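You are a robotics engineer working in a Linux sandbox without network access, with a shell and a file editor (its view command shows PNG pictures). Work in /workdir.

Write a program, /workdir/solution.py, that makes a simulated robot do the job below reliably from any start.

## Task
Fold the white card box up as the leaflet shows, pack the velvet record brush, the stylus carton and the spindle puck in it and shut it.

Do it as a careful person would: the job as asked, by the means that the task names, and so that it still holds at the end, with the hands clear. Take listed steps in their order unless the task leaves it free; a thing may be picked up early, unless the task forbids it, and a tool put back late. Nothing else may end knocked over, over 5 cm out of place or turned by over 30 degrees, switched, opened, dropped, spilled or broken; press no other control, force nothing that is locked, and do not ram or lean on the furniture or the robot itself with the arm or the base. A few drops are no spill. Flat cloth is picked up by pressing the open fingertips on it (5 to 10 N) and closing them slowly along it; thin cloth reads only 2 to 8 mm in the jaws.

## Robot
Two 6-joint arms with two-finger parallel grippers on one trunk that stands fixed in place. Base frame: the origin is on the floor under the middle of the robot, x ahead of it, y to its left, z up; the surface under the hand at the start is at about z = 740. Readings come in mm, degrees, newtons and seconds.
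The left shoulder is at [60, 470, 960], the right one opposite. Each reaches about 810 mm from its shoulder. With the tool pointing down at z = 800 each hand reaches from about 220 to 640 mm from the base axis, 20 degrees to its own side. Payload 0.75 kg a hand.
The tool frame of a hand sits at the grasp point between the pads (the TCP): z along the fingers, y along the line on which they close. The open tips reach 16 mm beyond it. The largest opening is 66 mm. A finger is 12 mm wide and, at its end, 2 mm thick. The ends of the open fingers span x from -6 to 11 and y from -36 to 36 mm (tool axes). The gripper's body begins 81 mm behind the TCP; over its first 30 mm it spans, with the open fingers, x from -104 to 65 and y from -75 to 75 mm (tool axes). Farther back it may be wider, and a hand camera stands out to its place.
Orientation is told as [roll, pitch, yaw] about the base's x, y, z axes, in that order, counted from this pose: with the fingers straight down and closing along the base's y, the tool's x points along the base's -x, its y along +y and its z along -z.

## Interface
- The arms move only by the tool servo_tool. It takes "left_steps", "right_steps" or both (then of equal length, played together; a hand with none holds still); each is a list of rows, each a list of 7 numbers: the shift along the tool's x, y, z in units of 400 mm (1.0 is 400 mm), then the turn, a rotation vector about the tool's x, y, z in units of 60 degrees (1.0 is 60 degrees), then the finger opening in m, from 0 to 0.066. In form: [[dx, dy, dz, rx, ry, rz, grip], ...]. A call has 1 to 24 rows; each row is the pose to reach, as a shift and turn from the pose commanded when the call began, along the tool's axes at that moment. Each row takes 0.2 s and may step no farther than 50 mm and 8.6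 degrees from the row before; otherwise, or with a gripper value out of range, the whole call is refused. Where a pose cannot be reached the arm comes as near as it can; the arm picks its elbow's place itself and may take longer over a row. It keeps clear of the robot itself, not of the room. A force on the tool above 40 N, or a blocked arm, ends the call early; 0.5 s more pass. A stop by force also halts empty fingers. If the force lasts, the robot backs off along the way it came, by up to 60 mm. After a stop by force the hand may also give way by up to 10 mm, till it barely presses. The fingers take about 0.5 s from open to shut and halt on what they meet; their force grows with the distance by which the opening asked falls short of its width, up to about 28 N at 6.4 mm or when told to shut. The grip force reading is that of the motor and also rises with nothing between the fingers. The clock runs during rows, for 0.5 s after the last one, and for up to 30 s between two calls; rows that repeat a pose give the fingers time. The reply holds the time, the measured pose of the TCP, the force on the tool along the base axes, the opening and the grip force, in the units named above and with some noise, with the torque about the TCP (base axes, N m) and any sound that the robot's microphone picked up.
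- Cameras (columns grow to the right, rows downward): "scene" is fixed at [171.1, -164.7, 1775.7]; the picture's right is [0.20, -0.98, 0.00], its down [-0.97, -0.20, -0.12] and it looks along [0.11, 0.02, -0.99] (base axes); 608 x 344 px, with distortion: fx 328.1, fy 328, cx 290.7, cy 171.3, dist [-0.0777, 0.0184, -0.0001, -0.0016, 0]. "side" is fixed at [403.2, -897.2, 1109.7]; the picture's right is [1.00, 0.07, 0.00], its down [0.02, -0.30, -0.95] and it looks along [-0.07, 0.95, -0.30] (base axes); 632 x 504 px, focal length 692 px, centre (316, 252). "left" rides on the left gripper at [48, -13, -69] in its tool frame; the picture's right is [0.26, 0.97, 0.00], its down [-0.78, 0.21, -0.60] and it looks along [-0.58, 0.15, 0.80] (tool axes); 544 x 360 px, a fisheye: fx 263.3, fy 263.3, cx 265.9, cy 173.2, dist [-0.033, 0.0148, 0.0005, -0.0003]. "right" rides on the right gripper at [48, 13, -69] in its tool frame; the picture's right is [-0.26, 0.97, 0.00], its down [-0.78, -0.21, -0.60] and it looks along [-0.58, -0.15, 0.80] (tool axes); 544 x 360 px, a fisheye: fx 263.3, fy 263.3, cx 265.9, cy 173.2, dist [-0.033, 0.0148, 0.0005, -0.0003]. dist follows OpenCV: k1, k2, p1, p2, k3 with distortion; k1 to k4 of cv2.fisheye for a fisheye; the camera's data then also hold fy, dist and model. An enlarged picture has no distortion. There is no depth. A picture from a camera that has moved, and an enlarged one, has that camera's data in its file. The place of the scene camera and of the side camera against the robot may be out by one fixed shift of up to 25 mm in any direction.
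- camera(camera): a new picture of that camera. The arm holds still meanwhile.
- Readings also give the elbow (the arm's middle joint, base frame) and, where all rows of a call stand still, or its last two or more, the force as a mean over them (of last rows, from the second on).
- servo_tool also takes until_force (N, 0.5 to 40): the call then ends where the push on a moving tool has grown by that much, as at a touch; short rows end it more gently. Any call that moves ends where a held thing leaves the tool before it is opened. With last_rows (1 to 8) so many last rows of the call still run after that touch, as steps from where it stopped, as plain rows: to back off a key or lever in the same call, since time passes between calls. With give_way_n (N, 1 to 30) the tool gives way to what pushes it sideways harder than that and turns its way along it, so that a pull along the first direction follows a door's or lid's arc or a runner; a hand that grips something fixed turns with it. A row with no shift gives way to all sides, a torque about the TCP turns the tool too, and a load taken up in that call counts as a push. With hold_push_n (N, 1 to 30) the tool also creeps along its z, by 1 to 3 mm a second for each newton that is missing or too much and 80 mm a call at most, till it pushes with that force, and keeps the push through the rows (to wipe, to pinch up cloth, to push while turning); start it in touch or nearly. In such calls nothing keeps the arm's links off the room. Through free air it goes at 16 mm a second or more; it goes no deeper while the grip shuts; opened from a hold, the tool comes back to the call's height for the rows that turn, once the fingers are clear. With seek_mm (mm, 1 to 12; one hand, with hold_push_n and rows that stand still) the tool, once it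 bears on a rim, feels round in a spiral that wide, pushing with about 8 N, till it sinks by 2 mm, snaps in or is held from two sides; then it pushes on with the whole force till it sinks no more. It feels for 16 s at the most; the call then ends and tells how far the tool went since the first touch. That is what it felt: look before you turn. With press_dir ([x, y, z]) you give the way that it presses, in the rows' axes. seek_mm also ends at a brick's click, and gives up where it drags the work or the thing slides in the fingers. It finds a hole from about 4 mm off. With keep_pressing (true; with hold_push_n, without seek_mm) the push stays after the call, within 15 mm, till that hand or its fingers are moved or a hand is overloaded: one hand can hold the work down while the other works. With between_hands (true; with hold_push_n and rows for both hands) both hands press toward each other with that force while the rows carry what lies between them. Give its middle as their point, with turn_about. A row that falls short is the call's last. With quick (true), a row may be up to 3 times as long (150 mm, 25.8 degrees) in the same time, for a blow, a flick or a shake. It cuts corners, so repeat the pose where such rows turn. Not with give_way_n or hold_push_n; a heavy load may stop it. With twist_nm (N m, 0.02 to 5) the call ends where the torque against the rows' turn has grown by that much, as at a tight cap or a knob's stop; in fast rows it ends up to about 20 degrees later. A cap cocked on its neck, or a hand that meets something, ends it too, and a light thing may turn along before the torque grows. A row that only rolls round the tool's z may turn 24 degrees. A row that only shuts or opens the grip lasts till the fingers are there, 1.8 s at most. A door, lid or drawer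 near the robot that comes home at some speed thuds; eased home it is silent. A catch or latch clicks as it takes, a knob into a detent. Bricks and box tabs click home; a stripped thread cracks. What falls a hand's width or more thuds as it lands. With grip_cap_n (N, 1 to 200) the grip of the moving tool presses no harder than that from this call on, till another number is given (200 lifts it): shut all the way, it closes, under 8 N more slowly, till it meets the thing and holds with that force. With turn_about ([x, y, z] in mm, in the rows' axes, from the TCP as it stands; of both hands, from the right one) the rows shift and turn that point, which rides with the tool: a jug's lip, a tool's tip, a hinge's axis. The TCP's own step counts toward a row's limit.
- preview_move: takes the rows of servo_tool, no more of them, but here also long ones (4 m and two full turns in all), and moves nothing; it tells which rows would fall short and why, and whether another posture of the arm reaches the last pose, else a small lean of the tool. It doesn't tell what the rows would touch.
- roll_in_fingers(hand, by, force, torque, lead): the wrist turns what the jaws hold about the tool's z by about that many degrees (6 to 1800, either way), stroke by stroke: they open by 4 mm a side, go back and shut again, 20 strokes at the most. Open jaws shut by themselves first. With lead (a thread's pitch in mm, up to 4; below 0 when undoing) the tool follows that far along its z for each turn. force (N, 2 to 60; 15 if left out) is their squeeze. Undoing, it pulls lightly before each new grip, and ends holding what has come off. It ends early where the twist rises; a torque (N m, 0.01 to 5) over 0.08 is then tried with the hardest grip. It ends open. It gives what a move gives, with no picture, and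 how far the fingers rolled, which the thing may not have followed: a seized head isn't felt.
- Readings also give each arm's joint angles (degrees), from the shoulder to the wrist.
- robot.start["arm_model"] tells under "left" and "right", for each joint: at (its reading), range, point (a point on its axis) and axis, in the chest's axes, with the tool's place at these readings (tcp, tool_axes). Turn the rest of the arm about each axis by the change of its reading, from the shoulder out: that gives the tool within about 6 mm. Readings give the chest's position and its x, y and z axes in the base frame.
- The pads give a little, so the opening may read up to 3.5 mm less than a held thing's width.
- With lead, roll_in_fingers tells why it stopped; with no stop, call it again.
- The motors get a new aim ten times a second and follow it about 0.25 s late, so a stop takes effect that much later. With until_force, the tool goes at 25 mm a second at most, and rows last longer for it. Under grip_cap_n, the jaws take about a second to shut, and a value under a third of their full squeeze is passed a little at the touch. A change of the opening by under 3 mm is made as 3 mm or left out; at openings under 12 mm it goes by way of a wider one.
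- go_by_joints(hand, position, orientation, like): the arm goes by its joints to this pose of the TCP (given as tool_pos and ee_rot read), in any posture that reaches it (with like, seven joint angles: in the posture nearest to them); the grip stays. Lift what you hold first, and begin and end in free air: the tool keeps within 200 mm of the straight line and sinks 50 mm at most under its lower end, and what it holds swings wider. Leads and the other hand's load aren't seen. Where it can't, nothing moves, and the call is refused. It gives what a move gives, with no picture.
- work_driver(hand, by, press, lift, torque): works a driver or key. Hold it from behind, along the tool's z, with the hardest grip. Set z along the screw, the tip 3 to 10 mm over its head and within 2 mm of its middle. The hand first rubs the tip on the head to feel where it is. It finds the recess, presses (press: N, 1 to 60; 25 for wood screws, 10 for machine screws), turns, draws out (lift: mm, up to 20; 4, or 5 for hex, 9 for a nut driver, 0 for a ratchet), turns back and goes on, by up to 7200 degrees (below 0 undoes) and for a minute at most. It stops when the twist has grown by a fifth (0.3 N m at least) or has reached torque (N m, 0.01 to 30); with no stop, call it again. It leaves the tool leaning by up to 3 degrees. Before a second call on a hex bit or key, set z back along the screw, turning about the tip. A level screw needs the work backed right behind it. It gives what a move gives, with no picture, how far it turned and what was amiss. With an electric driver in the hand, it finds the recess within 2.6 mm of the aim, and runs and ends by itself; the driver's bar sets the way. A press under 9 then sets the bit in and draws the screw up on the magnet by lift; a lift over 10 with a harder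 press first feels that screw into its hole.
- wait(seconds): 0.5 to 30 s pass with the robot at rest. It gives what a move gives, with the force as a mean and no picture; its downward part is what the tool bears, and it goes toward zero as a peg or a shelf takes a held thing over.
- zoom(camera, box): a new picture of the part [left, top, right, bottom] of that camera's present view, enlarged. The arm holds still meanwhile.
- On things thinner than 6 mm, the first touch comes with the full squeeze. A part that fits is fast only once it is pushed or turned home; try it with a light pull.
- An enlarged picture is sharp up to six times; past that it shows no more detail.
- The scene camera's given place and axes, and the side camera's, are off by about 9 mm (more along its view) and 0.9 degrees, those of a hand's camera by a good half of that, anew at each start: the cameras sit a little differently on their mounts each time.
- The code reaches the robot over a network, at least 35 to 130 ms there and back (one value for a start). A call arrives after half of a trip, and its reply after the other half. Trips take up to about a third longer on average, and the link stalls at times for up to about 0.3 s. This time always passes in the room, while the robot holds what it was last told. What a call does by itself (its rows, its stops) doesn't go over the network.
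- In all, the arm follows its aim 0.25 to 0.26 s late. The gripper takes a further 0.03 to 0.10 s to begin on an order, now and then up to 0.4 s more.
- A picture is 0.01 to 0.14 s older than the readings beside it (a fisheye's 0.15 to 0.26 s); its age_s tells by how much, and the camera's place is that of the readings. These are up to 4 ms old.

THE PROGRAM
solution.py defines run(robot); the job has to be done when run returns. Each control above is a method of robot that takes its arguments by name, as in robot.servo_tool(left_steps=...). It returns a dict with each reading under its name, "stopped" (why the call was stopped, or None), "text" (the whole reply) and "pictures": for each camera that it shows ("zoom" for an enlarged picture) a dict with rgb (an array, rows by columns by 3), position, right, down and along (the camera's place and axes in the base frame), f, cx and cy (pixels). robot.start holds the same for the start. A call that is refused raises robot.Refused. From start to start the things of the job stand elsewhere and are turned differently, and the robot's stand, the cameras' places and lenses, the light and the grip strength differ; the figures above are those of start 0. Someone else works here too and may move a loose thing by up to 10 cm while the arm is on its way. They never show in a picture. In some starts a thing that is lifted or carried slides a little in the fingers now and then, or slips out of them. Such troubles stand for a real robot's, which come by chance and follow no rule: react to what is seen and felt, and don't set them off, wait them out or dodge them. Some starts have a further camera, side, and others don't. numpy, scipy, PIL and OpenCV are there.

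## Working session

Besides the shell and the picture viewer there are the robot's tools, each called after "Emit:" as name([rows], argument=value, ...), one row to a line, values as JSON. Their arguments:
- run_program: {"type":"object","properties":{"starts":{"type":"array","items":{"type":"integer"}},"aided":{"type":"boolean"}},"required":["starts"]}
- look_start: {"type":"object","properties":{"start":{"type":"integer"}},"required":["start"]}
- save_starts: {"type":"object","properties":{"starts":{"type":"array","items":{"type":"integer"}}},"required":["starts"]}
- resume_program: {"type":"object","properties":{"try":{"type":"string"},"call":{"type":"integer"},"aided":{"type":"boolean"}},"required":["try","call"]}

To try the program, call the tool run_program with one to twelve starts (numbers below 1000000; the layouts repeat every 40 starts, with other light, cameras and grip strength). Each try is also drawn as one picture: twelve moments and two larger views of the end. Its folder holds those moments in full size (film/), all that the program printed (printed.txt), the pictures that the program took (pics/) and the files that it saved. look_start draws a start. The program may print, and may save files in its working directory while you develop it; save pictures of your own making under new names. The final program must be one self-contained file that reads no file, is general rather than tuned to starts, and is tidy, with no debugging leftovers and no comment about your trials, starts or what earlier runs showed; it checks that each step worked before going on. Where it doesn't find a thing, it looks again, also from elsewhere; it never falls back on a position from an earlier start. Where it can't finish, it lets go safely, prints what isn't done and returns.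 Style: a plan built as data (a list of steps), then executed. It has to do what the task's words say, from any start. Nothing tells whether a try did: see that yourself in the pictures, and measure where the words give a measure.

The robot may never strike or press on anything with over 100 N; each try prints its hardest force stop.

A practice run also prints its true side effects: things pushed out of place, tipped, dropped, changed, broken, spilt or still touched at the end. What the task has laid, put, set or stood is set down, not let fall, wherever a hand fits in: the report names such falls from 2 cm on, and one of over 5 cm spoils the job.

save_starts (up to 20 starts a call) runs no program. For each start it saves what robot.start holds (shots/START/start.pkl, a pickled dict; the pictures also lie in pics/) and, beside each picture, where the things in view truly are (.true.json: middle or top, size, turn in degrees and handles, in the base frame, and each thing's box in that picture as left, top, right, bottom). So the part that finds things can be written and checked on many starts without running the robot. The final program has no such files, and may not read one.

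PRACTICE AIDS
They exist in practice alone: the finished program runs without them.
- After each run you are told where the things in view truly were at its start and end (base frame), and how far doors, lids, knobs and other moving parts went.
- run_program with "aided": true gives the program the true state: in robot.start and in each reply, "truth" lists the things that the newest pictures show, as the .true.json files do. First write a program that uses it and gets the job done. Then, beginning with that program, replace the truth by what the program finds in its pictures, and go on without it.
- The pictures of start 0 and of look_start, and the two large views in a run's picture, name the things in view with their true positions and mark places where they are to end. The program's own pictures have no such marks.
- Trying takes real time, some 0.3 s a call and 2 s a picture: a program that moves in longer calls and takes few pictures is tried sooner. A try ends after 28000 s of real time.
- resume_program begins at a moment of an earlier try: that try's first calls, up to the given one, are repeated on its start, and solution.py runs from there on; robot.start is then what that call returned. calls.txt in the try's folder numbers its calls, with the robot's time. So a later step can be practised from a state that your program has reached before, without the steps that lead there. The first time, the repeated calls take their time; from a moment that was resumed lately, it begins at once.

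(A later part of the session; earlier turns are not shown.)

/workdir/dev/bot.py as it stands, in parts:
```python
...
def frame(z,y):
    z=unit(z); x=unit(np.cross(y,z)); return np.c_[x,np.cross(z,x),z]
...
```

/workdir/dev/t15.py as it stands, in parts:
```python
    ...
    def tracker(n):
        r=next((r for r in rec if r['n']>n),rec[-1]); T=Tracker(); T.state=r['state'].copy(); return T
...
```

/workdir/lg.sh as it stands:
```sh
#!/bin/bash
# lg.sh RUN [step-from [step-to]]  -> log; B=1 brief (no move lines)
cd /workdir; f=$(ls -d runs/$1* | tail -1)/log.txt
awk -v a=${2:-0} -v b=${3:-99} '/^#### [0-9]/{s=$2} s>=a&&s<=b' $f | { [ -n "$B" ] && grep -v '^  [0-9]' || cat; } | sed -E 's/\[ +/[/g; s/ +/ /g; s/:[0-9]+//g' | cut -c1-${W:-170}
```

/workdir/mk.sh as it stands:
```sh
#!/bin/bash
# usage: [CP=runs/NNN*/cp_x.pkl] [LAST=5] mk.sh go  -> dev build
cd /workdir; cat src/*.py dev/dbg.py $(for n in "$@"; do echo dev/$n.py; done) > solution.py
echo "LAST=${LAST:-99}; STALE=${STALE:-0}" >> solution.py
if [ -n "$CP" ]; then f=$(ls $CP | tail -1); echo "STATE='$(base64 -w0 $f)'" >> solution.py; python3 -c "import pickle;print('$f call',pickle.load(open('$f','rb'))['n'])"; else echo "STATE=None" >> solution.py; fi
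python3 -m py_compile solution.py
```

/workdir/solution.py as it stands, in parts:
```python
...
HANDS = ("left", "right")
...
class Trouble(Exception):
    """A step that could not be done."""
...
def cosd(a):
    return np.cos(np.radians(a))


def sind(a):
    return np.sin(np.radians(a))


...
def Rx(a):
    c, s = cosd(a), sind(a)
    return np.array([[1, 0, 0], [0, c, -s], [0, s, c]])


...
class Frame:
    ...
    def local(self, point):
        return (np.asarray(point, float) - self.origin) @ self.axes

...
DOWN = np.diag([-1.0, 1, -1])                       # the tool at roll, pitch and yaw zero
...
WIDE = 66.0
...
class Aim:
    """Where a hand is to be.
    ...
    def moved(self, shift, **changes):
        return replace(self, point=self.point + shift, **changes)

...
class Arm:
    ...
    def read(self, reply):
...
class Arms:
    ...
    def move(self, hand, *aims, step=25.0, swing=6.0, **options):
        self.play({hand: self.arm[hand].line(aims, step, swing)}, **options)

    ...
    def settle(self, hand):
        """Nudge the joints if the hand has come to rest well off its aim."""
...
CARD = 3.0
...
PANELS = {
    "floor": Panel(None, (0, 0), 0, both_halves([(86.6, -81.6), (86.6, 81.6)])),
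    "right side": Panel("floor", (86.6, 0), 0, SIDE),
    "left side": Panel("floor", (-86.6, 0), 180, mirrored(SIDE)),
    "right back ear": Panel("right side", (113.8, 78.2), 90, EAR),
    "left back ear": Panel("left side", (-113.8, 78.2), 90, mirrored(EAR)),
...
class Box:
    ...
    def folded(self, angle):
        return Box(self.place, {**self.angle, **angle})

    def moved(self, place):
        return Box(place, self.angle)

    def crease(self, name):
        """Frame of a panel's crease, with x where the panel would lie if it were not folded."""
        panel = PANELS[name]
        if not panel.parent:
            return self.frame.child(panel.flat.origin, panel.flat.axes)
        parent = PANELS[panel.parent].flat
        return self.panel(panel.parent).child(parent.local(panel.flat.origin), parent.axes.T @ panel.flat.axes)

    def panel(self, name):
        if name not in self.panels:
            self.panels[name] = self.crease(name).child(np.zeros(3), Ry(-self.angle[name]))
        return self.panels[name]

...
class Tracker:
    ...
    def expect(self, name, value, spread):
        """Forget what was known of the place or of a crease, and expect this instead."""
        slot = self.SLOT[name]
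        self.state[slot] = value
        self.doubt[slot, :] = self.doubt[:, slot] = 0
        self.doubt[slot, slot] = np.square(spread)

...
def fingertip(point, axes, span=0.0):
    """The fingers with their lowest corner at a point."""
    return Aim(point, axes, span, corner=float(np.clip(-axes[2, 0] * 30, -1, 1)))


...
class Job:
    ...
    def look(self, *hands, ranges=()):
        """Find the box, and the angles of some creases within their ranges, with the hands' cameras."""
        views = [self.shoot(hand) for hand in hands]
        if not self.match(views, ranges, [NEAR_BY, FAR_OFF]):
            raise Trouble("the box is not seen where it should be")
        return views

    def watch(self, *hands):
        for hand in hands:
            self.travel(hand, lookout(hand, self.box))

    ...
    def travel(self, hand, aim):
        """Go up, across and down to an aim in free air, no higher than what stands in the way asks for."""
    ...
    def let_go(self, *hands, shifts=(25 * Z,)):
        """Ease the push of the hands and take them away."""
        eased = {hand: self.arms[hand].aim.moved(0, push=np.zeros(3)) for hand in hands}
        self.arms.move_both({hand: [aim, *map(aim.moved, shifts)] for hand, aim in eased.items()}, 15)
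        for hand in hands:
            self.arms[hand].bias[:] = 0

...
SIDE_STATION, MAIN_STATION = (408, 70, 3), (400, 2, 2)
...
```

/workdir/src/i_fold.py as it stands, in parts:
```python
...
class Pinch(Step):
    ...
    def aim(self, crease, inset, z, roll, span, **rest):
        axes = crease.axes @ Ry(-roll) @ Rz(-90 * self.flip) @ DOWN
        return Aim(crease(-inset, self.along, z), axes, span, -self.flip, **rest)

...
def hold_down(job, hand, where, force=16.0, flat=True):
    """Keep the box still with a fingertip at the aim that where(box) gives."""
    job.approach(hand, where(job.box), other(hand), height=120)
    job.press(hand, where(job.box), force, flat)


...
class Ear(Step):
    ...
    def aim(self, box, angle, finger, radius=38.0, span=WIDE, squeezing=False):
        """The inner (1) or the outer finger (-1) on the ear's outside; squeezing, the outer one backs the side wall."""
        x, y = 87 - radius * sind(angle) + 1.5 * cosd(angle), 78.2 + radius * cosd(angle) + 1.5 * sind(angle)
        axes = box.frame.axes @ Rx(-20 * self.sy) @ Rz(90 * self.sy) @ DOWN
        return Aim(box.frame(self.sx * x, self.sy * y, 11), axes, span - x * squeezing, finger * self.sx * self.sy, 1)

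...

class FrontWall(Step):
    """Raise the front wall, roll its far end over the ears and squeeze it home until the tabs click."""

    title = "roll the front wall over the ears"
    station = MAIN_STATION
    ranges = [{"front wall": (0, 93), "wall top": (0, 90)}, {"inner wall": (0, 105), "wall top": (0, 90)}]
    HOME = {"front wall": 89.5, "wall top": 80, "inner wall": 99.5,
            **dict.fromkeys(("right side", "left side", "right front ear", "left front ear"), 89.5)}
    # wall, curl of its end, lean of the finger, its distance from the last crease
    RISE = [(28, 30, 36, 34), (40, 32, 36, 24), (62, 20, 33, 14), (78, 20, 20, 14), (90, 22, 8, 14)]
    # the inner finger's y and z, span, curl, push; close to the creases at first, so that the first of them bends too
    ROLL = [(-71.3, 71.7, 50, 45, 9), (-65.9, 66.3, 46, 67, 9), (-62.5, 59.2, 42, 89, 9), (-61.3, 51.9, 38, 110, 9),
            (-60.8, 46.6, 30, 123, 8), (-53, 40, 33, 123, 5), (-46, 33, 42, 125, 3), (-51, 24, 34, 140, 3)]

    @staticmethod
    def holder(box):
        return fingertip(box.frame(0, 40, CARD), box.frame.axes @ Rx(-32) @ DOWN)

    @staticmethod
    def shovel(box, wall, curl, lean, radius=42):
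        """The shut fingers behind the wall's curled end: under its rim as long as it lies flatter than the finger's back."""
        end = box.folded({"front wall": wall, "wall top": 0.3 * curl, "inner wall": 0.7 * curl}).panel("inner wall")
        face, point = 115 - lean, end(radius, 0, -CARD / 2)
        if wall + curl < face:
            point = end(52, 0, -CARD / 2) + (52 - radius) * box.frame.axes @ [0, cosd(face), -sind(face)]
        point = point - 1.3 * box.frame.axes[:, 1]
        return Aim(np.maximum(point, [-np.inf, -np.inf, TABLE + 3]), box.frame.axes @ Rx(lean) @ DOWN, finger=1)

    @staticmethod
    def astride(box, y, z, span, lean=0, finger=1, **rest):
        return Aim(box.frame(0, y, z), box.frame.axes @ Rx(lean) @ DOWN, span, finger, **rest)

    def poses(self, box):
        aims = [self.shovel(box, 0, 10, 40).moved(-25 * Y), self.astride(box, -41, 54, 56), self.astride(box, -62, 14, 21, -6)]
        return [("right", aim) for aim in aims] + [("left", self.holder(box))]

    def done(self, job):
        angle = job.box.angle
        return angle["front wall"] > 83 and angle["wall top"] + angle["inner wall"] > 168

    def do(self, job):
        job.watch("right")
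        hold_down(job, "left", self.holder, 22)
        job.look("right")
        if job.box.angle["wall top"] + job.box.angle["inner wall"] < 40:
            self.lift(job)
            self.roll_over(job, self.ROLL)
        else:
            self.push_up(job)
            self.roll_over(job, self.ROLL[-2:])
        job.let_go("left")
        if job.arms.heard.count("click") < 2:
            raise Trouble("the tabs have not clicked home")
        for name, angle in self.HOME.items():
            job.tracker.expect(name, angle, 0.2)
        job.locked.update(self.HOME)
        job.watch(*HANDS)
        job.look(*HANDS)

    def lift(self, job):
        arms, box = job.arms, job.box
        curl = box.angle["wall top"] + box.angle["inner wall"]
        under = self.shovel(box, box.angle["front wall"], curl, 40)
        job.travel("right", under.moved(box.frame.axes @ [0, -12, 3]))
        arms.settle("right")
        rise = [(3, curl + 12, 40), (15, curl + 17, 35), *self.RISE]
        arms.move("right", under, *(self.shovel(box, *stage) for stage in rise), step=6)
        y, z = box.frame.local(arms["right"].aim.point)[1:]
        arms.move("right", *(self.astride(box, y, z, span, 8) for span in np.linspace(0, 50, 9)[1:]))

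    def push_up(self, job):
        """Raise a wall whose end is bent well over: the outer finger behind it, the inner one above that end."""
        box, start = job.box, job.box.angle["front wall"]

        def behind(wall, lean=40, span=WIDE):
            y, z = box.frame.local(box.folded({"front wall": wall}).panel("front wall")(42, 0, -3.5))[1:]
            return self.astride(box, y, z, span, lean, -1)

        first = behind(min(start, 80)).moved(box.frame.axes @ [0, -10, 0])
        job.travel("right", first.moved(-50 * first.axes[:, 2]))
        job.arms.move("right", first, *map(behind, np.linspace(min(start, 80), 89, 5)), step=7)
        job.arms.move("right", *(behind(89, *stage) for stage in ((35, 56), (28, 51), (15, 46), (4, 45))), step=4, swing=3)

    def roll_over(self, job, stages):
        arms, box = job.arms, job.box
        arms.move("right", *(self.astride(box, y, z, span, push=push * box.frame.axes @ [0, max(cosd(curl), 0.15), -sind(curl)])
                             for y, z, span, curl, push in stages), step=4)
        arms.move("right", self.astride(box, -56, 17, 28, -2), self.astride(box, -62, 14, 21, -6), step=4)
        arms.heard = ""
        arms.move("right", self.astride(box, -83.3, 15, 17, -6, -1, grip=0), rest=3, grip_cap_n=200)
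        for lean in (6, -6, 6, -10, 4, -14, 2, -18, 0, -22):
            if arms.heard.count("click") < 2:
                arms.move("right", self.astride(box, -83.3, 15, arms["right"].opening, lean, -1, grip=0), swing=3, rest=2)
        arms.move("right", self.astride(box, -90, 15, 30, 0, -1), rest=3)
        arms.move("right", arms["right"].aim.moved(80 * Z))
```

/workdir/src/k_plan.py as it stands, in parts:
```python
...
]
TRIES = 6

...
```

```bash
cd /workdir; W=200 ./lg.sh 079_start9 | tail -60
```

```text
 411 withdraw<recover l [2.2 53.9 113.3] e [0.9 -1.8 13.3] F [-1 0 -5] o0.0/25.9 
 412 withdraw<recover r [6. -72.9 113.2] e [2.9 2.3 13.2] F [3 2 -6] o41.8/0.1 
 414 travel<watch l [5.4 310.9 244.3] e [-0.6 0.9 -0.7] F [6 -3 -1] o66.0/0.1 
 417 travel<watch r [-4.2 -270.1 150.3] e [1. -0.2 0.3] F [10 7 -1] o66.0/0.0 
* 419 look<look_again l+r ok 483/547 at [406.4 11.1 1.6] d[-4.6 2.1 -0.4] FW=59(-7~1.6) WT=56(-23~2.8) IW=50(+30~2.9)
#### 11 roll the front wall over the ears call 419 t=988.1
 420 travel<watch r [-6.2 -271.7 150. ] e [1.6 -1.8 -0. ] F [-9 -6 -1] o66.0/0.0 
 422 travel<hover l [-0.2 40.9 119.9] e [-0.2 0.9 -0.1] F [-6 6 3] o66.0/0.0 
* 424 look<approach l+r ok 298/326 at [407.1 9.6 1.5] d[-3.9 0.6 -0.5] FW=55(-3~1.6) WT=55(-22~2.9) IW=53(+27~2.9)
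 425 travel<press l [-1.2 40. 9.4] e [-1.2 0. 0.4] F [-5 5 4] o0.0/25.8 
 426 press<hold_down l [-0.4 39.9 3. ] e [-0.4 -0.1 0. ] F [-1 1 24] o0.0/25.5 
* 427 look<do r ok 144/182 at [407.4 10.2 1.7] d[-3.6 1.2 -0.3] FW=55(-3~1.9) WT=56(-22~3.1) IW=54(+26~3.2)
 428 travel<push_up r [0.9 -151.5 73. ] e [0.9 -0.6 1. ] F [1 -1 4] o66.0/0.1 
 429 push_up<do r [0.5 -87.8 41.8] e [0.5 -1.9 -1.6] F [-9 -9 5] o66.0/0.4 FW=84.1 RFE=89.2
 430 push_up<do r [0.7 -88.6 42.8] e [0.7 -2.7 -0.6] F [-11 -13 1] o44.2/0.7 IW=83.7
 431 roll_over<do r [-1.4 -52.6 22.6] e [-1.4 -1.6 -1.4] F [-3 -3 5] o33.8/0.4 IW=107.2 WT=39.6 FW=87.1 LFE=89.4
 432 roll_over<do r [1.5 -65. 15.4] e [1.5 -3. 1.4] F [-12 -17 6] o19.6/2.7 IW=122.0 WT=44.0 FW=90.5 RFE=90.2
 433 roll_over<do r [1.9 -83.6 17.1] e [1.9 -0.3 2.1] F [6 4 -4] o8.8/32.3 WT=57.1
 434 roll_over<do r [1.7 -82.6 16.1] e [1.7 0.7 1.1] F [13 15 -6] o8.8/32.1 
 435 roll_over<do r [1.2 -83.8 16.8] e [1.2 -0.5 1.8] F [-10 -14 4] o8.6/30.9 IW=119.4 WT=60.2
 436 roll_over<do r [0.8 -82.8 15.1] e [0.8 0.5 0.1] F [13 15 -5] o8.8/32.1 IW=120.6 WT=58.9
 437 roll_over<do r [1.1 -84.8 17.7] e [1.1 -1.5 2.7] F [-10 -16 4] o10.0/32.9 IW=118.8 WT=60.7
 438 roll_over<do r [0.8 -83. 14.7] e [0.8 0.3 -0.3] F [12 14 -4] o8.4/31.5 IW=120.5 WT=58.9
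 439 roll_over<do r [1.2 -86.7 19. ] e [1.2 -3.4 4. ] F [-12 -19 6] o12.6/32.9 IW=119.0 BW=1.1 WT=60.5
 440 roll_over<do r [1. -82.7 15. ] e [1. 0.6 -0. ] F [11 13 -4] o8.2/31.8 IW=120.6 BW=0.0 WT=58.9
 441 roll_over<do r [2. -88.8 19.6] e [2. -5.5 4.6] F [-4 -9 7] o15.6/33.1 IW=119.1 BW=1.1 WT=60.5
 442 roll_over<do r [1.5 -82.3 15.5] e [1.5 1. 0.5] F [11 11 -4] o8.0/30.3 IW=120.5 BW=0.0 WT=59.0
While trying to roll the front wall over the ears: the right hand does not reach [410. -73. 755.]
 443 withdraw<recover r [1.8 -78.9 99.5] e [0.2 -0.9 -0.5] F [0 0 -6] o20.0/0.0 IW=79.8 WT=34.2 FW=52.1 RFE=88.0
 444 withdraw<recover l [0.6 56.4 100.3] e [0.9 0.4 0.3] F [-1 0 -7] o0.0/26.3 box=(407,19,742,2,0) LFE=88.5
 445 travel<watch l [9.6 310.3 244.9] e [0.4 0.5 -0.1] F [10 -4 0] o66.0/0.1 
 447 travel<watch r [-8.6 -268.8 149.7] e [-0.5 1.1 -0.3] F [9 6 -1] o66.0/0.0 
* 449 look<look_again l+r ok 472/534 at [403.3 21. 2.1] d[-3.7 2. 0.1] FW=45(+7~0.7) WT=-1(+35~3.0) IW=101(-22~2.7)
 450 travel<watch r [-10.1 -270.4 149.1] e [-0.4 -0.5 -0.9] F [-8 -6 -1] o66.0/0.0 
 451 travel<hover l [0.1 40.2 119.4] e [0.1 0.2 -0.6] F [-7 7 1] o66.0/0.1 
* 453 look<approach l+r ok 274/334 at [404.1 21.3 2. ] d[-2.9 2.3 0. ] FW=46(+6~0.8) WT=-1(+35~3.0) IW=101(-22~3.1)
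 454 travel<press l [-0.3 39.4 8.9] e [-0.3 -0.6 -0.1] F [-3 3 4] o0.0/25.5 
 455 press<hold_down l [0.1 39.6 3. ] e [0.1 -0.4 -0. ] F [-1 -2 22] o0.0/26.1 
* 456 look<do r ok 135/165 at [403.7 21.6 2. ] d[-3.3 2.6 0. ] FW=46(+6~1.1) WT=-1(+35~3.0) IW=102(-22~3.3)
 457 travel<push_up r [-0.7 -156.7 67. ] e [-0.7 -1.2 -0.5] F [-2 -2 4] o66.0/0.0 
 458 push_up<do r [0.1 -90. 42.4] e [0.1 -4.2 -1.1] F [-7 -9 4] o66.0/0.2 FW=81.9 RFE=89.1
 459 push_up<do r [0.7 -89. 42.4] e [0.7 -3.1 -1. ] F [-10 -13 2] o46.4/0.1 IW=82.0 FW=84.3
 460 roll_over<do r [-2.4 -54.2 20.9] e [-2.4 -3.2 -3.1] F [-9 -10 4] o33.8/0.3 IW=108.5 WT=41.0 FW=87.5 LFE=89.4
!! stopped stopped in row 6 (right hand): the held thing left the tool; the commanded pose is now the measured one
 462 roll_over<do r [0.7 -65.6 16.1] e [0.7 -3.6 2.1] F [-9 -11 5] o19.6/2.3 IW=121.1 WT=44.7 FW=90.3
 463 roll_over<do r [2.2 -83.6 18.1] e [2.2 -0.3 3.1] F [-1 -3 -2] o8.8/32.0 box=(408,21,741,2,0) IW=122.3 WT=57.0 RFE=90.0
 464 roll_over<do r [2.1 -82.8 17.1] e [2.1 0.5 2.1] F [11 13 -4] o8.8/31.8 
 465 roll_over<do r [1.9 -83.8 18. ] e [1.9 -0.5 3. ] F [-11 -17 3] o8.6/31.4 IW=119.3 WT=60.2
 466 roll_over<do r [1.6 -82.9 16.7] e [1.6 0.4 1.7] F [12 14 -6] o8.8/32.6 IW=120.5 WT=58.9
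 467 roll_over<do r [1.9 -85. 18.3] e [1.9 -1.7 3.3] F [-14 -21 5] o10.0/32.4 IW=118.8 WT=60.7
 468 roll_over<do r [1.8 -83. 16. ] e [1.8 0.3 1. ] F [12 12 -4] o8.4/31.0 IW=120.7 WT=58.8
 469 roll_over<do r [2.6 -87.3 19.1] e [2.6 -4. 4.1] F [-17 -25 6] o13.0/31.3 IW=119.1 WT=60.5
 470 roll_over<do r [2.1 -83. 16.4] e [2.1 0.3 1.4] F [10 11 -2] o8.2/30.7 IW=120.5 WT=59.0
While trying to roll the front wall over the ears: the right hand does not reach [407. -62. 755.]
#### FAILED 11
```

```bash
cd /workdir && python3 - <<'E'
import re
s=open('src/i_fold.py').read()
a=s.index('class FrontWall(Step):')
new='''class FrontWall(Step):
    """Raise the front wall, roll its far end over the ears and squeeze it home until the tabs click.

    Of two creases in a row the softer one takes all the bend, so the finger always pushes close to the one that is to bend.
    """

    title = "roll the front wall over the ears"
    station = MAIN_STATION
    ranges = [{"front wall": (0, 93), "wall top": (0, 90)}, {"inner wall": (0, 105), "wall top": (0, 90)}]
    RAISED = [{"front wall": (0, 60), "inner wall": (0, 54)}]
    HOME = {"front wall": 89.5, "wall top": 80, "inner wall": 99.5,
            **dict.fromkeys(("right side", "left side", "right front ear", "left front ear"), 89.5)}
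    PUSH = [(10, 44), (22, 44), (35, 44), (50, 44), (65, 40), (80, 32), (95, 24)]       # wall, lean of the finger
    # the inner finger's way round the wall's upper crease and its distance from it, span, push
    ROLL = [(28, 17, 50, 11), (52, 17, 46, 11), (76, 17.5, 40, 11), (98, 18, 34, 11), (112, 19, 28, 10)]
    DOWN_INSIDE = [(117, 32, 33, 5), (121, 42, 42, 3), (135, 43, 34, 3)]

    @staticmethod
    def holder(box):
        return fingertip(box.frame(0, 40, CARD), box.frame.axes @ Rx(-32) @ DOWN)

    @staticmethod
    def astride(box, y, z, span, lean=0, finger=1, **rest):
        return Aim(box.frame(0, y, z), box.frame.axes @ Rx(lean) @ DOWN, span, finger, **rest)

    def under_rim(self, box, wall, curl, push=0.0):
        """The back of the shut fingers under the rim of the wall's curled end."""
        end = box.folded({"front wall": wall, "wall top": 0, "inner wall": curl}).panel("inner wall")
        y, z = box.frame.local(end(PANELS["inner wall"].length, 0, -CARD / 2))[1:]
        return self.astride(box, y + 2, max(z - 12, 3), 0, 40, push=push * box.frame.axes[:, 1])

    def behind(self, box, wall, lean, span=0.0, finger=1):
        """A finger's end on the outside of the wall itself."""
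        y, z = box.frame.local(box.folded({"front wall": wall}).panel("front wall")(45, 0, -CARD))[1:]
        return self.astride(box, y, z, span, lean, finger)

    def over_top(self, box, angle, radius, span, push):
        """The inner finger pressing the end of the upright wall round its upper crease."""
        y, z = box.frame.local(box.folded({"front wall": 90}).crease("wall top").origin)[1:]
        return self.astride(box, y + radius * sind(angle), z + radius * cosd(angle), span,
                            push=push * box.frame.axes @ [0, max(cosd(angle + 12), 0.15), -sind(angle + 12)])

    def poses(self, box):
        aims = [self.under_rim(box, 0, 10).moved(-25 * Y), self.behind(box, *self.PUSH[0]).moved(-9 * Y),
                self.astride(box, -41, 54, 56), self.astride(box, -62, 14, 21, -6)]
        return [("right", aim) for aim in aims] + [("left", self.holder(box))]

    @staticmethod
    def curl(box):
        return box.angle["wall top"] + box.angle["inner wall"]

    def done(self, job):
        return job.box.angle["front wall"] > 83 and self.curl(job.box) > 168

    def do(self, job):
        job.watch("right")
        hold_down(job, "left", self.holder, 22)
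        job.look("right")
        if job.box.angle["front wall"] < 30 and self.curl(job.box) < 60:
            self.lift(job)
        if self.curl(job.box) < 60:
            self.roll_over(job)
        else:
            self.push_up(job)
        self.squeeze_home(job)
        job.let_go("left")
        if job.arms.heard.count("click") < 2:
            raise Trouble("the tabs have not clicked home")
        for name, angle in self.HOME.items():
            job.tracker.expect(name, angle, 0.2)
        job.locked.update(self.HOME)
        job.watch(*HANDS)
        job.look(*HANDS)

    def lift(self, job):
        """Lift the wall by its end until the finger gets under the wall itself, and push it upright."""
        arms, box = job.arms, job.box
        start, curl, back = box.angle["front wall"], self.curl(box), box.frame.axes[:, 1]
        job.travel("right", self.under_rim(box, start, curl).moved(-14 * back + 3 * Z))
        arms.settle("right")
        rise = [(start, curl), (start + 3, curl + 10), (max(start, 16), curl + 15), (32, curl + 20)]
        push = [self.behind(box, *stage) for stage in self.PUSH]
        arms.move("right", *(self.under_rim(box, *stage, 3) for stage in rise), push[0].moved(-9 * back), step=6, rest=0)
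        arms.move("right", *push, step=7, rest=5)
        arms.move("right", *push[:2:-1], push[3].moved(-55 * back), step=14)
        job.watch("right")
        job.look("right", ranges=self.RAISED)
        if job.box.angle["front wall"] < 30:
            raise Trouble("the front wall has not come up")

    def roll_over(self, job):
        arms, box = job.arms, job.box
        start, back = box.angle["front wall"], box.frame.axes[:, 1]
        push = [self.behind(box, start, 44), *(self.behind(box, *stage) for stage in self.PUSH if stage[0] > start + 5)]
        job.travel("right", push[0].moved(-45 * back))
        arms.move("right", *push, step=10, rest=0)
        top = replace(self.over_top(box, 2, 16, 0, 0), push=2 * back)
        arms.move("right", *(replace(top, span=span) for span in np.linspace(0, 50, 9)), step=5, swing=4)
        arms.move("right", *(self.over_top(box, *stage) for stage in self.ROLL + self.DOWN_INSIDE), step=4)

    def push_up(self, job):
        """Raise a wall whose end is bent well over: the outer finger behind it, the inner one above that end."""
        arms, box, start = job.arms, job.box, min(job.box.angle["front wall"], 80)
        first = self.behind(box, start, 40, WIDE, -1).moved(box.frame.axes @ [0, -10, 0])
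        job.travel("right", first.moved(-50 * first.axes[:, 2]))
        arms.move("right", first, *(self.behind(box, wall, 40, WIDE, -1) for wall in np.linspace(start, 89, 5)), step=7)
        arms.move("right", *(self.behind(box, 89, *stage, -1) for stage in ((35, 56), (28, 51), (15, 46), (4, 45))), step=4, swing=3)
        arms.move("right", *(self.over_top(box, *stage) for stage in self.DOWN_INSIDE[1:]), step=4)

    def squeeze_home(self, job):
        arms, box = job.arms, job.box
        arms.move("right", self.astride(box, -56, 17, 28, -2), self.astride(box, -62, 14, 21, -6), step=4)
        arms.heard = ""
        arms.move("right", self.astride(box, -83.3, 15, 17, -6, -1, grip=0), rest=3, grip_cap_n=200)
        for lean in (6, -6, 6, -8, 6, -10):
            if arms.heard.count("click") < 2:
                arms.move("right", self.astride(box, -83.3, 15, arms["right"].opening, lean, -1, grip=0), swing=3, rest=2)
        arms.move("right", self.astride(box, -90, 15, 30, 0, -1), rest=3)
        arms.move("right", arms["right"].aim.moved(80 * Z))
'''
open('src/i_fold.py','w').write(s[:a]+new)
E
CP='runs/078_start9/cp_10.pkl' LAST=11 ./mk.sh go split; sed -i 's/^TRIES = 6/TRIES = 1/' solution.py
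```

```text
runs/078_start9/cp_10.pkl call 357
```

Emit:
resume_program(try="078_start9", call=357, aided=true)

```text
start 9: the program ran to its end; ended at 870 s after 30 calls; force stops 0; side effects: care box is still touched; picture: runs/080_start9/film.png
truly, at the start (base frame, mm): white card box middle [270.0, 11.0, 741.0], turned -1.0 degrees; velvet record brush middle [241.0, -269.0, 750.0], turned 113.0 degrees; white card box inside top [270.0, 13.0, 743.0], turned -1.0 degrees; stylus carton middle [418.0, -183.0, 749.0], turned -77.0 degrees; spindle puck middle [356.0, -360.0, 748.0], turned -156.0 degrees; white card box front wall middle [268.0, -97.0, 741.0], turned to -0.0 degrees (shut 90.0, open 0.0); white card box right side middle [383.0, 10.0, 741.0], turned to -0.0 degrees (shut 90.0, open 0.0); white card box wall top middle [268.0, -127.0, 741.0], turned to -0.0 degrees (shut 90.0, open 0.0); white card box right front ear middle [381.0, -98.0, 741.0], turned to -0.0 degrees (shut 90.0, open 0.0); white card box back wall middle [271.0, 119.0, 741.0], turned to -0.0 degrees (shut 90.0, open 0.0); white card box left side middle [156.0, 13.0, 741.0], turned to -0.0 degrees (shut 90.0, open 0.0); white card box inner wall middle [267.0, -156.0, 741.0], turned to -0.0 degrees (shut 90.0, open 0.0); white card box right back ear middle [384.0, 117.0, 741.0], turned to 0.0 degrees (shut 90.0, open 0.0); white card box left front ear middle [155.0, -95.0, 741.0], turned to -0.0 degrees (shut 90.0, open 0.0); white card box left back ear middle [158.0, 120.0, 741.0], turned to 0.0 degrees (shut 90.0, open 0.0); white card box lid middle [272.0, 222.0, 741.0], turned to 0.0 degrees (shut 90.0, open 0.0)
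truly, at the end (base frame, mm): white card box middle [409.0, 9.0, 741.0], turned 1.0 degrees; velvet record brush middle [275.0, -363.0, 750.0], turned 89.0 degrees; white card box inside top [409.0, 11.0, 743.0], turned 1.0 degrees; stylus carton middle [514.0, -267.0, 749.0], turned -91.0 degrees; spindle puck middle [356.0, -360.0, 748.0], turned -156.0 degrees; white card box back wall middle [407.0, 118.0, 741.0], turned to 0.0 degrees (shut 90.0, open 0.0); white card box right back ear middle [466.0, 87.0, 769.0], turned to 93.0 degrees (shut 90.0, open 0.0); white card box left back ear middle [349.0, 85.0, 770.0], turned to 93.0 degrees (shut 90.0, open 0.0); white card box right side middle [496.0, 11.0, 768.0], turned to 88.0 degrees (shut 90.0, open 0.0); white card box left side middle [321.0, 8.0, 768.0], turned to 86.3 degrees (shut 90.0, open 0.0); white card box right front ear middle [469.0, -69.0, 769.0], turned to 88.0 degrees (shut 90.0, open 0.0); white card box left front ear middle [352.0, -71.0, 770.0], turned to 88.5 degrees (shut 90.0, open 0.0); white card box front wall middle [411.0, -91.0, 760.0], turned to 44.8 degrees (shut 90.0, open 0.0); white card box lid middle [405.0, 221.0, 742.0], turned to 0.0 degrees (shut 90.0, open 0.0); white card box inner wall middle [412.0, -125.0, 808.0], turned to 17.8 degrees (shut 90.0, open 0.0); white card box wall top middle [411.0, -112.0, 781.0], turned to 2.8 degrees (shut 90.0, open 0.0)
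truly, parts that move: white card box front wall turns from 90 (shut) to 0 (open) degrees: -0 at the start, -0.1 to 89.7 on the way, 44.8 at the end; white card box right side turns from 90 (shut) to 0 (open) degrees: -0 at the start, -0 to 157.7 on the way, 88 at the end; white card box wall top turns from 90 (shut) to 0 (open) degrees: -0 at the start, -1.4 to 14.9 on the way, 2.8 at the end; white card box right front ear turns from 90 (shut) to 0 (open) degrees: -0 at the start, -69.8 to 159 on the way, 88 at the end; white card box back wall turns from 90 (shut) to 0 (open) degrees: -0 at the start, -0.2 to 0.1 on the way, 0 at the end; white card box left side turns from 90 (shut) to 0 (open) degrees: -0 at the start, -0 to 150.4 on the way, 86.3 at the end; white card box inner wall turns from 90 (shut) to 0 (open) degrees: -0 at the start, -0 to 39.2 on the way, 17.8 at the end; white card box right back ear turns from 90 (shut) to 0 (open) degrees: 0 at the start, -69.7 to 168.1 on the way, 93 at the end
```

```bash
cd /workdir && W=150 ./lg.sh 080_start9 | tail -70
```

```text
#### 11 roll the front wall over the ears call 357 t=0
 358 travel<watch r [-5.9 -268.9 150. ] e [-0.8 1. 0. ] F [9 6 -3] o65.6/0.0 
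 360 travel<hover l [1. 38.3 118.4] e [1. -1.7 -1.6] F [-6 5 1] o66.0/0.1 
* 362 look<approach l+r ok 375/407 at [405.4 10.5 1. ] d[-3.6 1.5 0. ] WT=-2(+2~2.6) IW=10(-3~2.9)
 363 travel<press l [-0.3 39.4 8.5] e [-0.3 -0.6 -0.5] F [-5 5 3] o0.0/26.2 
 364 press<hold_down l [-0.3 39.1 3.9] e [-0.3 -0.9 0.9] F [0 2 10] o0.0/25.9 
 365 press<hold_down l [-0.2 39.2 3.4] e [-0.2 -0.8 0.4] F [0 -2 23] o0.0/25.6 
* 366 look<do r ok 204/239 at [405.3 10.3 1.1] d[-3.7 2.3 0.1] WT=-2(+2~2.6) IW=10(-3~3.0)
 367 travel<lift r [-0.7 -205.7 5. ] e [-0.7 -0.5 -1. ] F [-7 -3 5] o0.0/25.9 
 368 lift<do r [-1.8 -192.7 1.2] e [-1.8 -1.5 -1.8] F [-9 -10 6] o0.0/25.7 IW=5.2 WT=-1.4
 369 lift<do r [-1.5 -191.1 11.6] e [-1.5 -4.5 -3.4] F [-1 -7 -7] o0.0/25.3 IW=12.1 WT=3.1
 370 lift<do r [-1.5 -184.3 29.6] e [-1.5 -3.6 -2. ] F [-3 -8 -6] o0.0/25.8 IW=21.0 WT=10.2 FW=2.3
 371 lift<do r [-1.2 -174.1 46.3] e [-1.2 -2.3 -0.1] F [-3 -7 -4] o0.0/25.6 IW=28.4 WT=14.9 FW=7.0
 372 lift<do r [-1.3 -163.3 59.6] e [-1.3 -1.7 -0.9] F [-1 -4 -8] o0.0/25.9 IW=32.7 FW=15.0
 373 lift<do r [-0.3 -154.5 56.6] e [-0.3 -0.6 2.1] F [-6 -8 7] o0.0/25.8 IW=38.0 FW=16.9
 374 lift<do r [-0.1 -148.8 38.8] e [-0.1 -1. 0.3] F [-8 -8 6] o0.0/26.2 IW=39.2
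 375 lift<do r [0.3 -143.8 21.6] e [0.3 -2.2 -0.8] F [-7 -7 6] o0.0/25.7 IW=37.4 WT=13.4
 376 lift<do r [0.8 -138.5 5.2] e [0.8 -3.1 -1.2] F [-6 -6 5] o0.0/25.7 IW=34.7 WT=11.9
 377 lift<do r [0.9 -130.7 7.9] e [0.9 -5.3 -3.1] F [2 -4 -7] o0.0/25.1 IW=33.1 FW=24.8
 378 lift<do r [-0.7 -123.9 20.4] e [-0.7 -3.7 -4.5] F [-1 -4 -8] o0.0/25.5 IW=24.8 WT=7.9 FW=37.8
 379 lift<do r [-0.9 -112.1 32. ] e [-0.9 -4. -5.5] F [-2 -4 -7] o0.0/25.7 IW=17.9 WT=4.5 FW=54.5
 380 lift<do r [-0.7 -96.2 40.5] e [-0.7 -3.9 -4.8] F [-3 -4 -6] o0.0/25.8 FW=75.0
 381 lift<do r [0.7 -84.7 44.6] e [0.7 -4. -2. ] F [-9 -10 2] o0.0/25.8 WT=2.9 FW=89.7 LFE=89.6 RFE=89.6
 382 lift<do r [-0. -94.7 43.7] e [-0. -2.4 -1.6] F [9 8 -8] o0.0/26.1 FW=77.2 LFE=88.6 RFE=88.4
 383 lift<do r [-0.1 -113.6 35.9] e [-0.1 -0.7 1.9] F [2 1 3] o0.0/25.9 FW=53.7
 384 lift<do r [0.2 -154.4 34.7] e [0.2 -0.3 0.7] F [7 5 -8] o0.0/25.5 FW=44.8
 385 lift<do r [-0.4 -169. 34.2] e [-0.4 -1.2 0.2] F [7 5 -8] o0.0/26.0 
 386 travel<watch r [-4.7 -270.2 150. ] e [0.3 -0.2 -0. ] F [3 2 -5] o65.6/0.0 
* 387 look<lift r FAIL 146/236 at [405.3 10.3 1.1] d[-3.7 1.3 0.1] FW=0(+45~0.1) WT=-2(+5~2.6) IW=10(+8~3.0)
While trying to roll the front wall over the ears: the box is not seen where it should be
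#### FAILED 11
```

```bash
cd /workdir && cat src/d_eye.py; cat dev/rp.py
```

```text
# ---------------------------------------------------------------- pictures

def sample(image, pixels, outside=np.nan):
    """Values of an image at an array of pixel positions."""
    flat = np.asarray(pixels, np.float32).reshape(-1, 2)
    rows = np.resize(flat, (len(flat) // 1024 + 1, 1024, 2))
    values = cv2.remap(image, rows, None, cv2.INTER_LINEAR, borderValue=(outside,) * 4)
    return values.reshape(-1, *image.shape[2:])[:len(flat)].reshape(*pixels.shape[:-1], *image.shape[2:])


def blurred(image, sigma):
    return cv2.GaussianBlur(image, (0, 0), sigma)


def disc(size):
    return cv2.getStructuringElement(cv2.MORPH_ELLIPSE, (size, size))


class View:
    """A picture with its camera; q are the joint readings of the arm that carries the camera, if one does."""

    def __init__(self, camera, picture, q=None):
        self.camera, self.lens, self.q = camera, picture, q
        axes = np.array([picture[key] for key in ("right", "down", "along")], float).T
        self.told = Frame(np.array(picture["position"], float), Rotation.from_matrix(axes).as_matrix())
        self.frame = self.told
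        self.rgb = picture["rgb"].astype(np.float32)
        pale = blurred(np.maximum(1.5 * self.rgb[..., 2] - 0.5 * self.rgb[..., 0], 0), 0.6)
        white = np.percentile(pale, 98)
        self.pale = pale / white
        dark = (blurred(self.rgb.max(2), 1) < 0.27 * white).astype(np.uint8)
        self.hidden = cv2.dilate(cv2.morphologyEx(dark, cv2.MORPH_OPEN, disc(9)), disc(7)).astype(np.float32)
        self.slopes = {}

    def pixels(self, points):
        """Where points of the base frame lie in the picture."""
        lens, local = self.lens, self.frame.local(points)
        across, depth = local[..., :2], local[..., 2:]
        radius = np.linalg.norm(across, axis=-1, keepdims=True) + 1e-9
        off_axis = np.arctan2(radius, depth)
        if lens.get("model") == "fisheye":
            flat = across / radius * off_axis * np.polyval([*lens["dist"][::-1], 1], off_axis ** 2)
        else:
            flat = across / np.maximum(depth, 1)
            if lens.get("model"):
                k1, k2, p1, p2, k3 = lens["dist"]
                r2 = (flat ** 2).sum(-1, keepdims=True)
                flat = flat * (np.polyval([k3, k2, k1, 1], r2) + 2 * flat @ [[p2], [p1]]) + r2 * [p2, p1]
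        pixels = flat * [lens["f"], lens.get("fy", lens["f"])] + [lens["cx"], lens["cy"]]
        return np.where(off_axis < 1.15, pixels, -1e3)

    def shows(self, pixels):
        """Whether the picture shows anything but the black gripper at these pixels."""
        return sample(self.hidden, pixels, 1.0) < 0.1

    def sees(self, points):
        """Whether points are hidden neither by the gripper nor by the robot's plate."""
        rise = self.frame.origin - points
        passes = [points[..., 0] + rise[..., 0] * np.clip((z - points[..., 2]) / rise[..., 2], 0, 1)
                  for z in (PLATE_BOTTOM, PLATE_TOP)]
        return self.shows(self.pixels(points)) & (np.minimum(*passes) > PLATE_FRONT + 6)

    def past_fingers(self, points):
        """Whether the lines of sight to all these points pass the open fingers of the camera's own hand."""
        if self.q is None:
            return True
        tool, rays = forward(self.camera, self.q), unit(points - self.frame.origin) @ self.frame.axes @ self.told.axes.T
        sight = self.told.origin + np.vstack([rays * far for far in range(45, 110, 6)])
        return Aim(tool(TIP), tool.axes, WIDE).gap(sight) > 0

    def agreement(self, pixels, normals, sigma):
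        """How well the picture darkens along the normals at these pixels, from -1 to 1."""
        if sigma not in self.slopes:
            smooth = blurred(np.sqrt(self.pale), sigma)
            slope = -np.dstack(np.gradient(smooth)[::-1]) * sigma
            slope /= np.linalg.norm(slope, axis=2, keepdims=True) + 0.04
            self.slopes[sigma] = (slope * (blurred(self.hidden, sigma / 2) < 0.3)[..., None]).astype(np.float32)
        along = (sample(self.slopes[sigma], pixels, 0.0) * normals).sum(-1)
        return along * abs(along)

    def nearest_edges(self, pixels, normals, window):
        """How far along each normal the nearest clear step from white to dark lies, and whether one does."""
        steps = np.arange(-window - 2, window + 2.1, 0.5)
        line = pixels[:, None] + normals[:, None] * steps[:, None]
        aside = normals[:, None, ::-1] * [1.7, -1.7]
        profile = sum(sample(self.pale, line + aside * k) for k in (-1, 0, 1)) / 3
        drop = np.nan_to_num(profile[:, :-4] - profile[:, 4:])
        steps, rows = steps[2:-2], np.arange(len(pixels))
        best = (drop * np.exp(-0.4 * (steps / window) ** 2))[:, 1:-1].argmax(1) + 1
        for _ in range(2):
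            best = np.clip(best + np.argmax([drop[rows, best + k] for k in (-1, 0, 1)], 0) - 1, 1, len(steps) - 2)
        before, peak, after = (drop[rows, best + k] for k in (-1, 0, 1))
        offset = steps[best] + 0.25 * np.clip((before - after) / np.minimum(before - 2 * peak + after, -1e-4), -1, 1)
        found = (peak >= np.maximum(before, after)) & (peak > 0.03 + 0.12 * np.nan_to_num(profile[rows, best]))
        return offset, found & self.shows(pixels + normals * offset[:, None])


class Rims:
    """Points on the rims of some panels that a view should show as steps from white to dark."""

    def __init__(self, view, box, names=PANELS):
        panel = np.concatenate([[name] * len(SOLIDS[name].rims) for name in names])
        points = np.vstack([box.panel(name)(SOLIDS[name].rims[:, :3]) for name in names])
        along = np.vstack([SOLIDS[name].rims[:, 3:6] @ box.panel(name).axes.T for name in names])
        doubt = np.concatenate([SOLIDS[name].rims[:, 6] for name in names])
        eye = view.frame.origin
        rays, far = unit(points - eye), np.linalg.norm(points - eye, axis=1)
        aside = unit(np.cross(rays, along))
        keep = np.flatnonzero(view.sees(points) & (abs((rays * along).sum(1)) < 0.95))
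        fan = rays[keep] + aside[keep] * np.array([0, -2.2, -0.9, 0.9, 2.2])[:, None, None] / view.lens["f"]
        meets, white = (a.reshape(5, -1) for a in box.strike(eye, fan.reshape(-1, 3)))
        way = 1.0 * (white[1] & white[2] & ~white[3]) - (white[4] & white[3] & ~white[2])
        clear = (way != 0) & (meets[0] > far[keep] - 2)
        keep, way = keep[clear], way[clear]
        self.panel, self.points, self.doubt = panel[keep], points[keep], doubt[keep]
        self.pixels = view.pixels(self.points)
        normals = unit(view.pixels(self.points + along[keep]) - self.pixels)[:, ::-1] * [1, -1]
        darker = view.pixels(self.points + aside[keep] * way[:, None]) - self.pixels
        self.normals = normals * np.sign((normals * darker).sum(1, keepdims=True))


def screws(axes, points):
    """Motions, as (shift of the origin, turn), of turns by one degree about axes through points."""
    axes = np.radians(np.atleast_2d(axes))
    return np.c_[np.cross(points, axes), axes]


def slides(axes):
    return np.c_[axes, np.zeros_like(axes)]


class Tracker:
    """One Kalman filter for the errors of the joints and cameras, the place of the box and its folds."""

    SLOT = {"left": np.arange(12), "right": np.arange(12, 24), "scene": np.arange(24, 30),
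            "place": np.arange(30, 33), **{name: np.array([33 + i]) for i, name in enumerate(CREASES)}}
    JITTER = np.array([0.4, 0.4, 0.4, 0.12, 0.12, 0.12])    # what the calibration leaves in each picture

    def __init__(self):
        arm = [1.2, 1.2, 1.5, 2.2, 2.2, 2.2, 3, 3, 3, 0.45, 0.45, 0.45]
        self.state = np.zeros(33 + len(CREASES))
        self.doubt = np.diag(np.r_[arm, arm, [16] * 3, [0.8] * 3, 300, 300, 90, [0.2] * len(CREASES)] ** 2)

    @property
    def box(self):
        return Box(self.state[self.SLOT["place"]], {name: self.state[self.SLOT[name][0]] for name in CREASES})

    def offsets(self, hand):
        return self.state[self.SLOT[hand][:6]]

    def spread(self, name):
        return np.sqrt(self.doubt.diagonal()[self.SLOT[name]])

    def expect(self, name, value, spread):
        """Forget what was known of the place or of a crease, and expect this instead."""
        slot = self.SLOT[name]
        self.state[slot] = value
        self.doubt[slot, :] = self.doubt[:, slot] = 0
        self.doubt[slot, slot] = np.square(spread)

    def loosen(self, name, spread):
        self.doubt[self.SLOT[name], self.SLOT[name]] += np.square(spread)

    def touch(self, hand, q, offset, height):
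        """Learn from a point of the tool that bears on a surface of known height."""
        position, axes, pivots, pivot_axes = chain(hand, q + self.offsets(hand))
        point, slope = position + axes @ offset, np.zeros(len(self.state))
        slope[self.SLOT[hand][:6]] = np.radians(np.cross(pivot_axes, point - pivots))[:, 2]
        gain = self.doubt @ slope / (slope @ self.doubt @ slope + 0.7 ** 2)
        self.state += gain * (height - point[2])
        self.doubt -= np.outer(gain, slope @ self.doubt)

    def aim_view(self, view, jitter=0.0):
        """Give the view its corrected camera. Returns how each of its errors would move that camera."""
        errors = self.state[self.SLOT[view.camera]]
        camera, axes, joints = view.told, np.eye(3), np.zeros((0, 6))
        if view.camera in HANDS:
            read = forward(view.camera, view.q)
            position, axes, pivots, pivot_axes = chain(view.camera, view.q + errors[:6])
            camera = Frame(position, axes).child(read.local(camera.origin), read.axes.T @ camera.axes)
            joints = screws(pivot_axes, pivots)
        mount = errors[-6:] + jitter
        view.frame = Frame(camera.origin + axes @ mount[:3], turn(axes @ mount[3:]) @ camera.axes)
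        return np.vstack([joints, slides(axes.T), screws(axes.T, view.frame.origin)])

    def hunt(self, views, reach, swing, step, names=PANELS):
        """Look for the box within a reach and a swing of its place, and expect it where it fits best."""
        box = self.box
        shifts = np.arange(-(reach // step), reach // step + 1) * step
        shifts = np.array(list(product(shifts, shifts, [0])), float)
        yaws = np.arange(-(swing // (step / 3)), swing // (step / 3) + 1) * step / 3
        score = np.zeros((len(yaws), len(shifts)))
        for view in views:
            self.aim_view(view)
            for i, yaw in enumerate(yaws):
                rims = Rims(view, box.moved(box.place + [0, 0, yaw]), names)
                if len(rims.points):
                    scale = view.lens["f"] / np.median(np.linalg.norm(rims.points - view.frame.origin, axis=1))
                    few = slice(None, None, 2)
                    score[i] += view.agreement(view.pixels(rims.points[few] + shifts[:, None]), rims.normals[few],
                                               round(max(0.55 * step * scale, 1.2), 1)).sum(1)
        i, j = np.unravel_index(score.argmax(), score.shape)
        self.expect("place", box.place + [*shifts[j, :2], yaws[i]], [step + 2, step + 2, step / 3 + 1])

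    def scan(self, views, ranges):
        """Try the angles of some creases together over their ranges, and expect those that fit best."""
        box, names = self.box, carried_by(*ranges)
        for view in views:
            self.aim_view(view)

        def score(angles):
            rims = [Rims(view, box.folded(dict(zip(ranges, angles))), names) for view in views]
            return sum((view.agreement(rim.pixels, rim.normals, 1.5) - 0.12).sum() for view, rim in zip(views, rims))

        step = 2.0 if len(ranges) == 1 else 3.0
        best = max(product(*(np.arange(low, high + 1, step) for low, high in ranges.values())), key=score)
        for name, angle in zip(ranges, best):
            self.expect(name, angle, 4.0)

    def fit(self, views, windows=(7, 4, 3, 3)):
        """Fit the model to the edges in the views. Returns the rim points in view and which of them fit."""
        n, count = len(self.state), len(views)
        prior = np.r_[self.state, np.zeros(6 * count)]
        known = block_diag(np.linalg.inv(self.doubt), np.diag(np.tile(self.JITTER ** -2, count)))
        state = prior.copy()
        for window in windows:
            box, parts = self.box, []
            for k, view in enumerate(views):
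                own = n + 6 * k + np.arange(6)
                motions = self.aim_view(view, state[own])
                rims = Rims(view, box)
                offset, found = view.nearest_edges(rims.pixels, rims.normals, window)
                pull = np.stack([((view.pixels(rims.points + axis) - rims.pixels) * rims.normals).sum(1)
                                 for axis in np.eye(3)], 1)
                wrench = np.c_[pull, np.cross(rims.points, pull)]
                slope = np.zeros((len(offset), len(state)))
                slope[:, self.SLOT[view.camera]] = -wrench @ motions.T
                slope[:, own] = -wrench @ motions[-6:].T
                slope[:, self.SLOT["place"]] = wrench @ np.vstack([slides([X, Y]), screws(Z, box.frame.origin)]).T
                for name in CREASES:
                    crease, moves = box.crease(name), np.isin(rims.panel, carried_by(name))
                    slope[:, self.SLOT[name]] = wrench @ screws(-crease.axes[:, 1], crease.origin).T * moves[:, None]
                noise = np.hypot(0.4, rims.doubt * np.linalg.norm(pull, axis=1))
                parts.append((slope, offset, noise, found, rims.panel))
            slope, offset, noise, found, panel = map(np.concatenate, zip(*parts))
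            change, scale = np.zeros(len(state)), np.maximum(1.5 * noise, window / 3.5)
            for k in range(5):
                misfit = offset - slope @ change
                weight = found / (1 + (misfit / scale / (1 if k else 3)) ** 2) ** 2 / (1.6 * scale) ** 2
                total = known + slope.T @ (slope * weight[:, None])
                change = np.linalg.solve(total, slope.T @ (weight * offset) - known @ (state - prior))
            state += change
            self.state = state[:n].copy()
        self.doubt = np.linalg.inv(total)[:n, :n]
        return panel, found & (abs(misfit) < 2.5 * noise)

# replay recorded looks: python3 dev/rp.py RUN n1,n2 -> overlays
exec(open('dev/off.py').read())
class R: start=pickle.load(open('shots/8/start.pkl','rb'))
ABBR={'right side':'RS','left side':'LS','right front ear':'RFE','left front ear':'LFE','right back ear':'RBE','left back ear':'LBE','front wall':'FW','wall top':'WT','inner wall':'IW','back wall':'BW','lid':'LID','right wing':'RW','left wing':'LW','flap':'FL'}
_fit=Tracker.fit
def fit(s,*a):
    global LAST; LAST=(s,*_fit(s,*a)); return LAST[1:]
Tracker.fit=fit
def replay(r,args=None):
    job=Job(R); job.tracker.state=r['state'].copy(); job.tracker.doubt=r['doubt'].copy(); V=[View(*v) for v in r['views']]; t=time.time()
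    ok=job.match(V,*(args or r['args'])); T,p,f=LAST; b=T.box
    print(r['n'],ok,f'{f.sum()}/{len(f)} {time.time()-t:.1f}s',b.place,*[f"{ABBR[n]}={b.angle[n]:.0f}({r['truth'].get(ABBR[n],0)-b.angle[n]:+.0f},{f[p==n].sum()}/{(p==n).sum()})" for n in CREASES if abs(r['truth'].get(ABBR[n],0)-b.angle[n])>2 or f[p==n].sum()<.6*(p==n).sum()-2])
    return T,V
if __name__=='__main__' and len(sys.argv)>2:
    rec=pickle.load(open(sorted(glob.glob('runs/'+sys.argv[1]+'*/rec.pkl'))[-1],'rb')); I=[]
    for r in rec:
        if sys.argv[2]=='all' or str(r['n']) in sys.argv[2].split(','):
            T,V=replay(r); I+=[overlay(T,v,scale=1) for v in V]
    grid(I[:12],min(len(I),3 if len(I)!=4 else 2))
```

```bash
cd /workdir && python3 dev/rp.py 080_start9 387
```

```text
387 False 146/236 6.8s [405.24  11.17   1.29] RFE=87(+1,11/26) FW=46(-1,0/5) WT=-3(+6,0/7) IW=-1(+19,3/20) FL=-0(+0,7/24)
```

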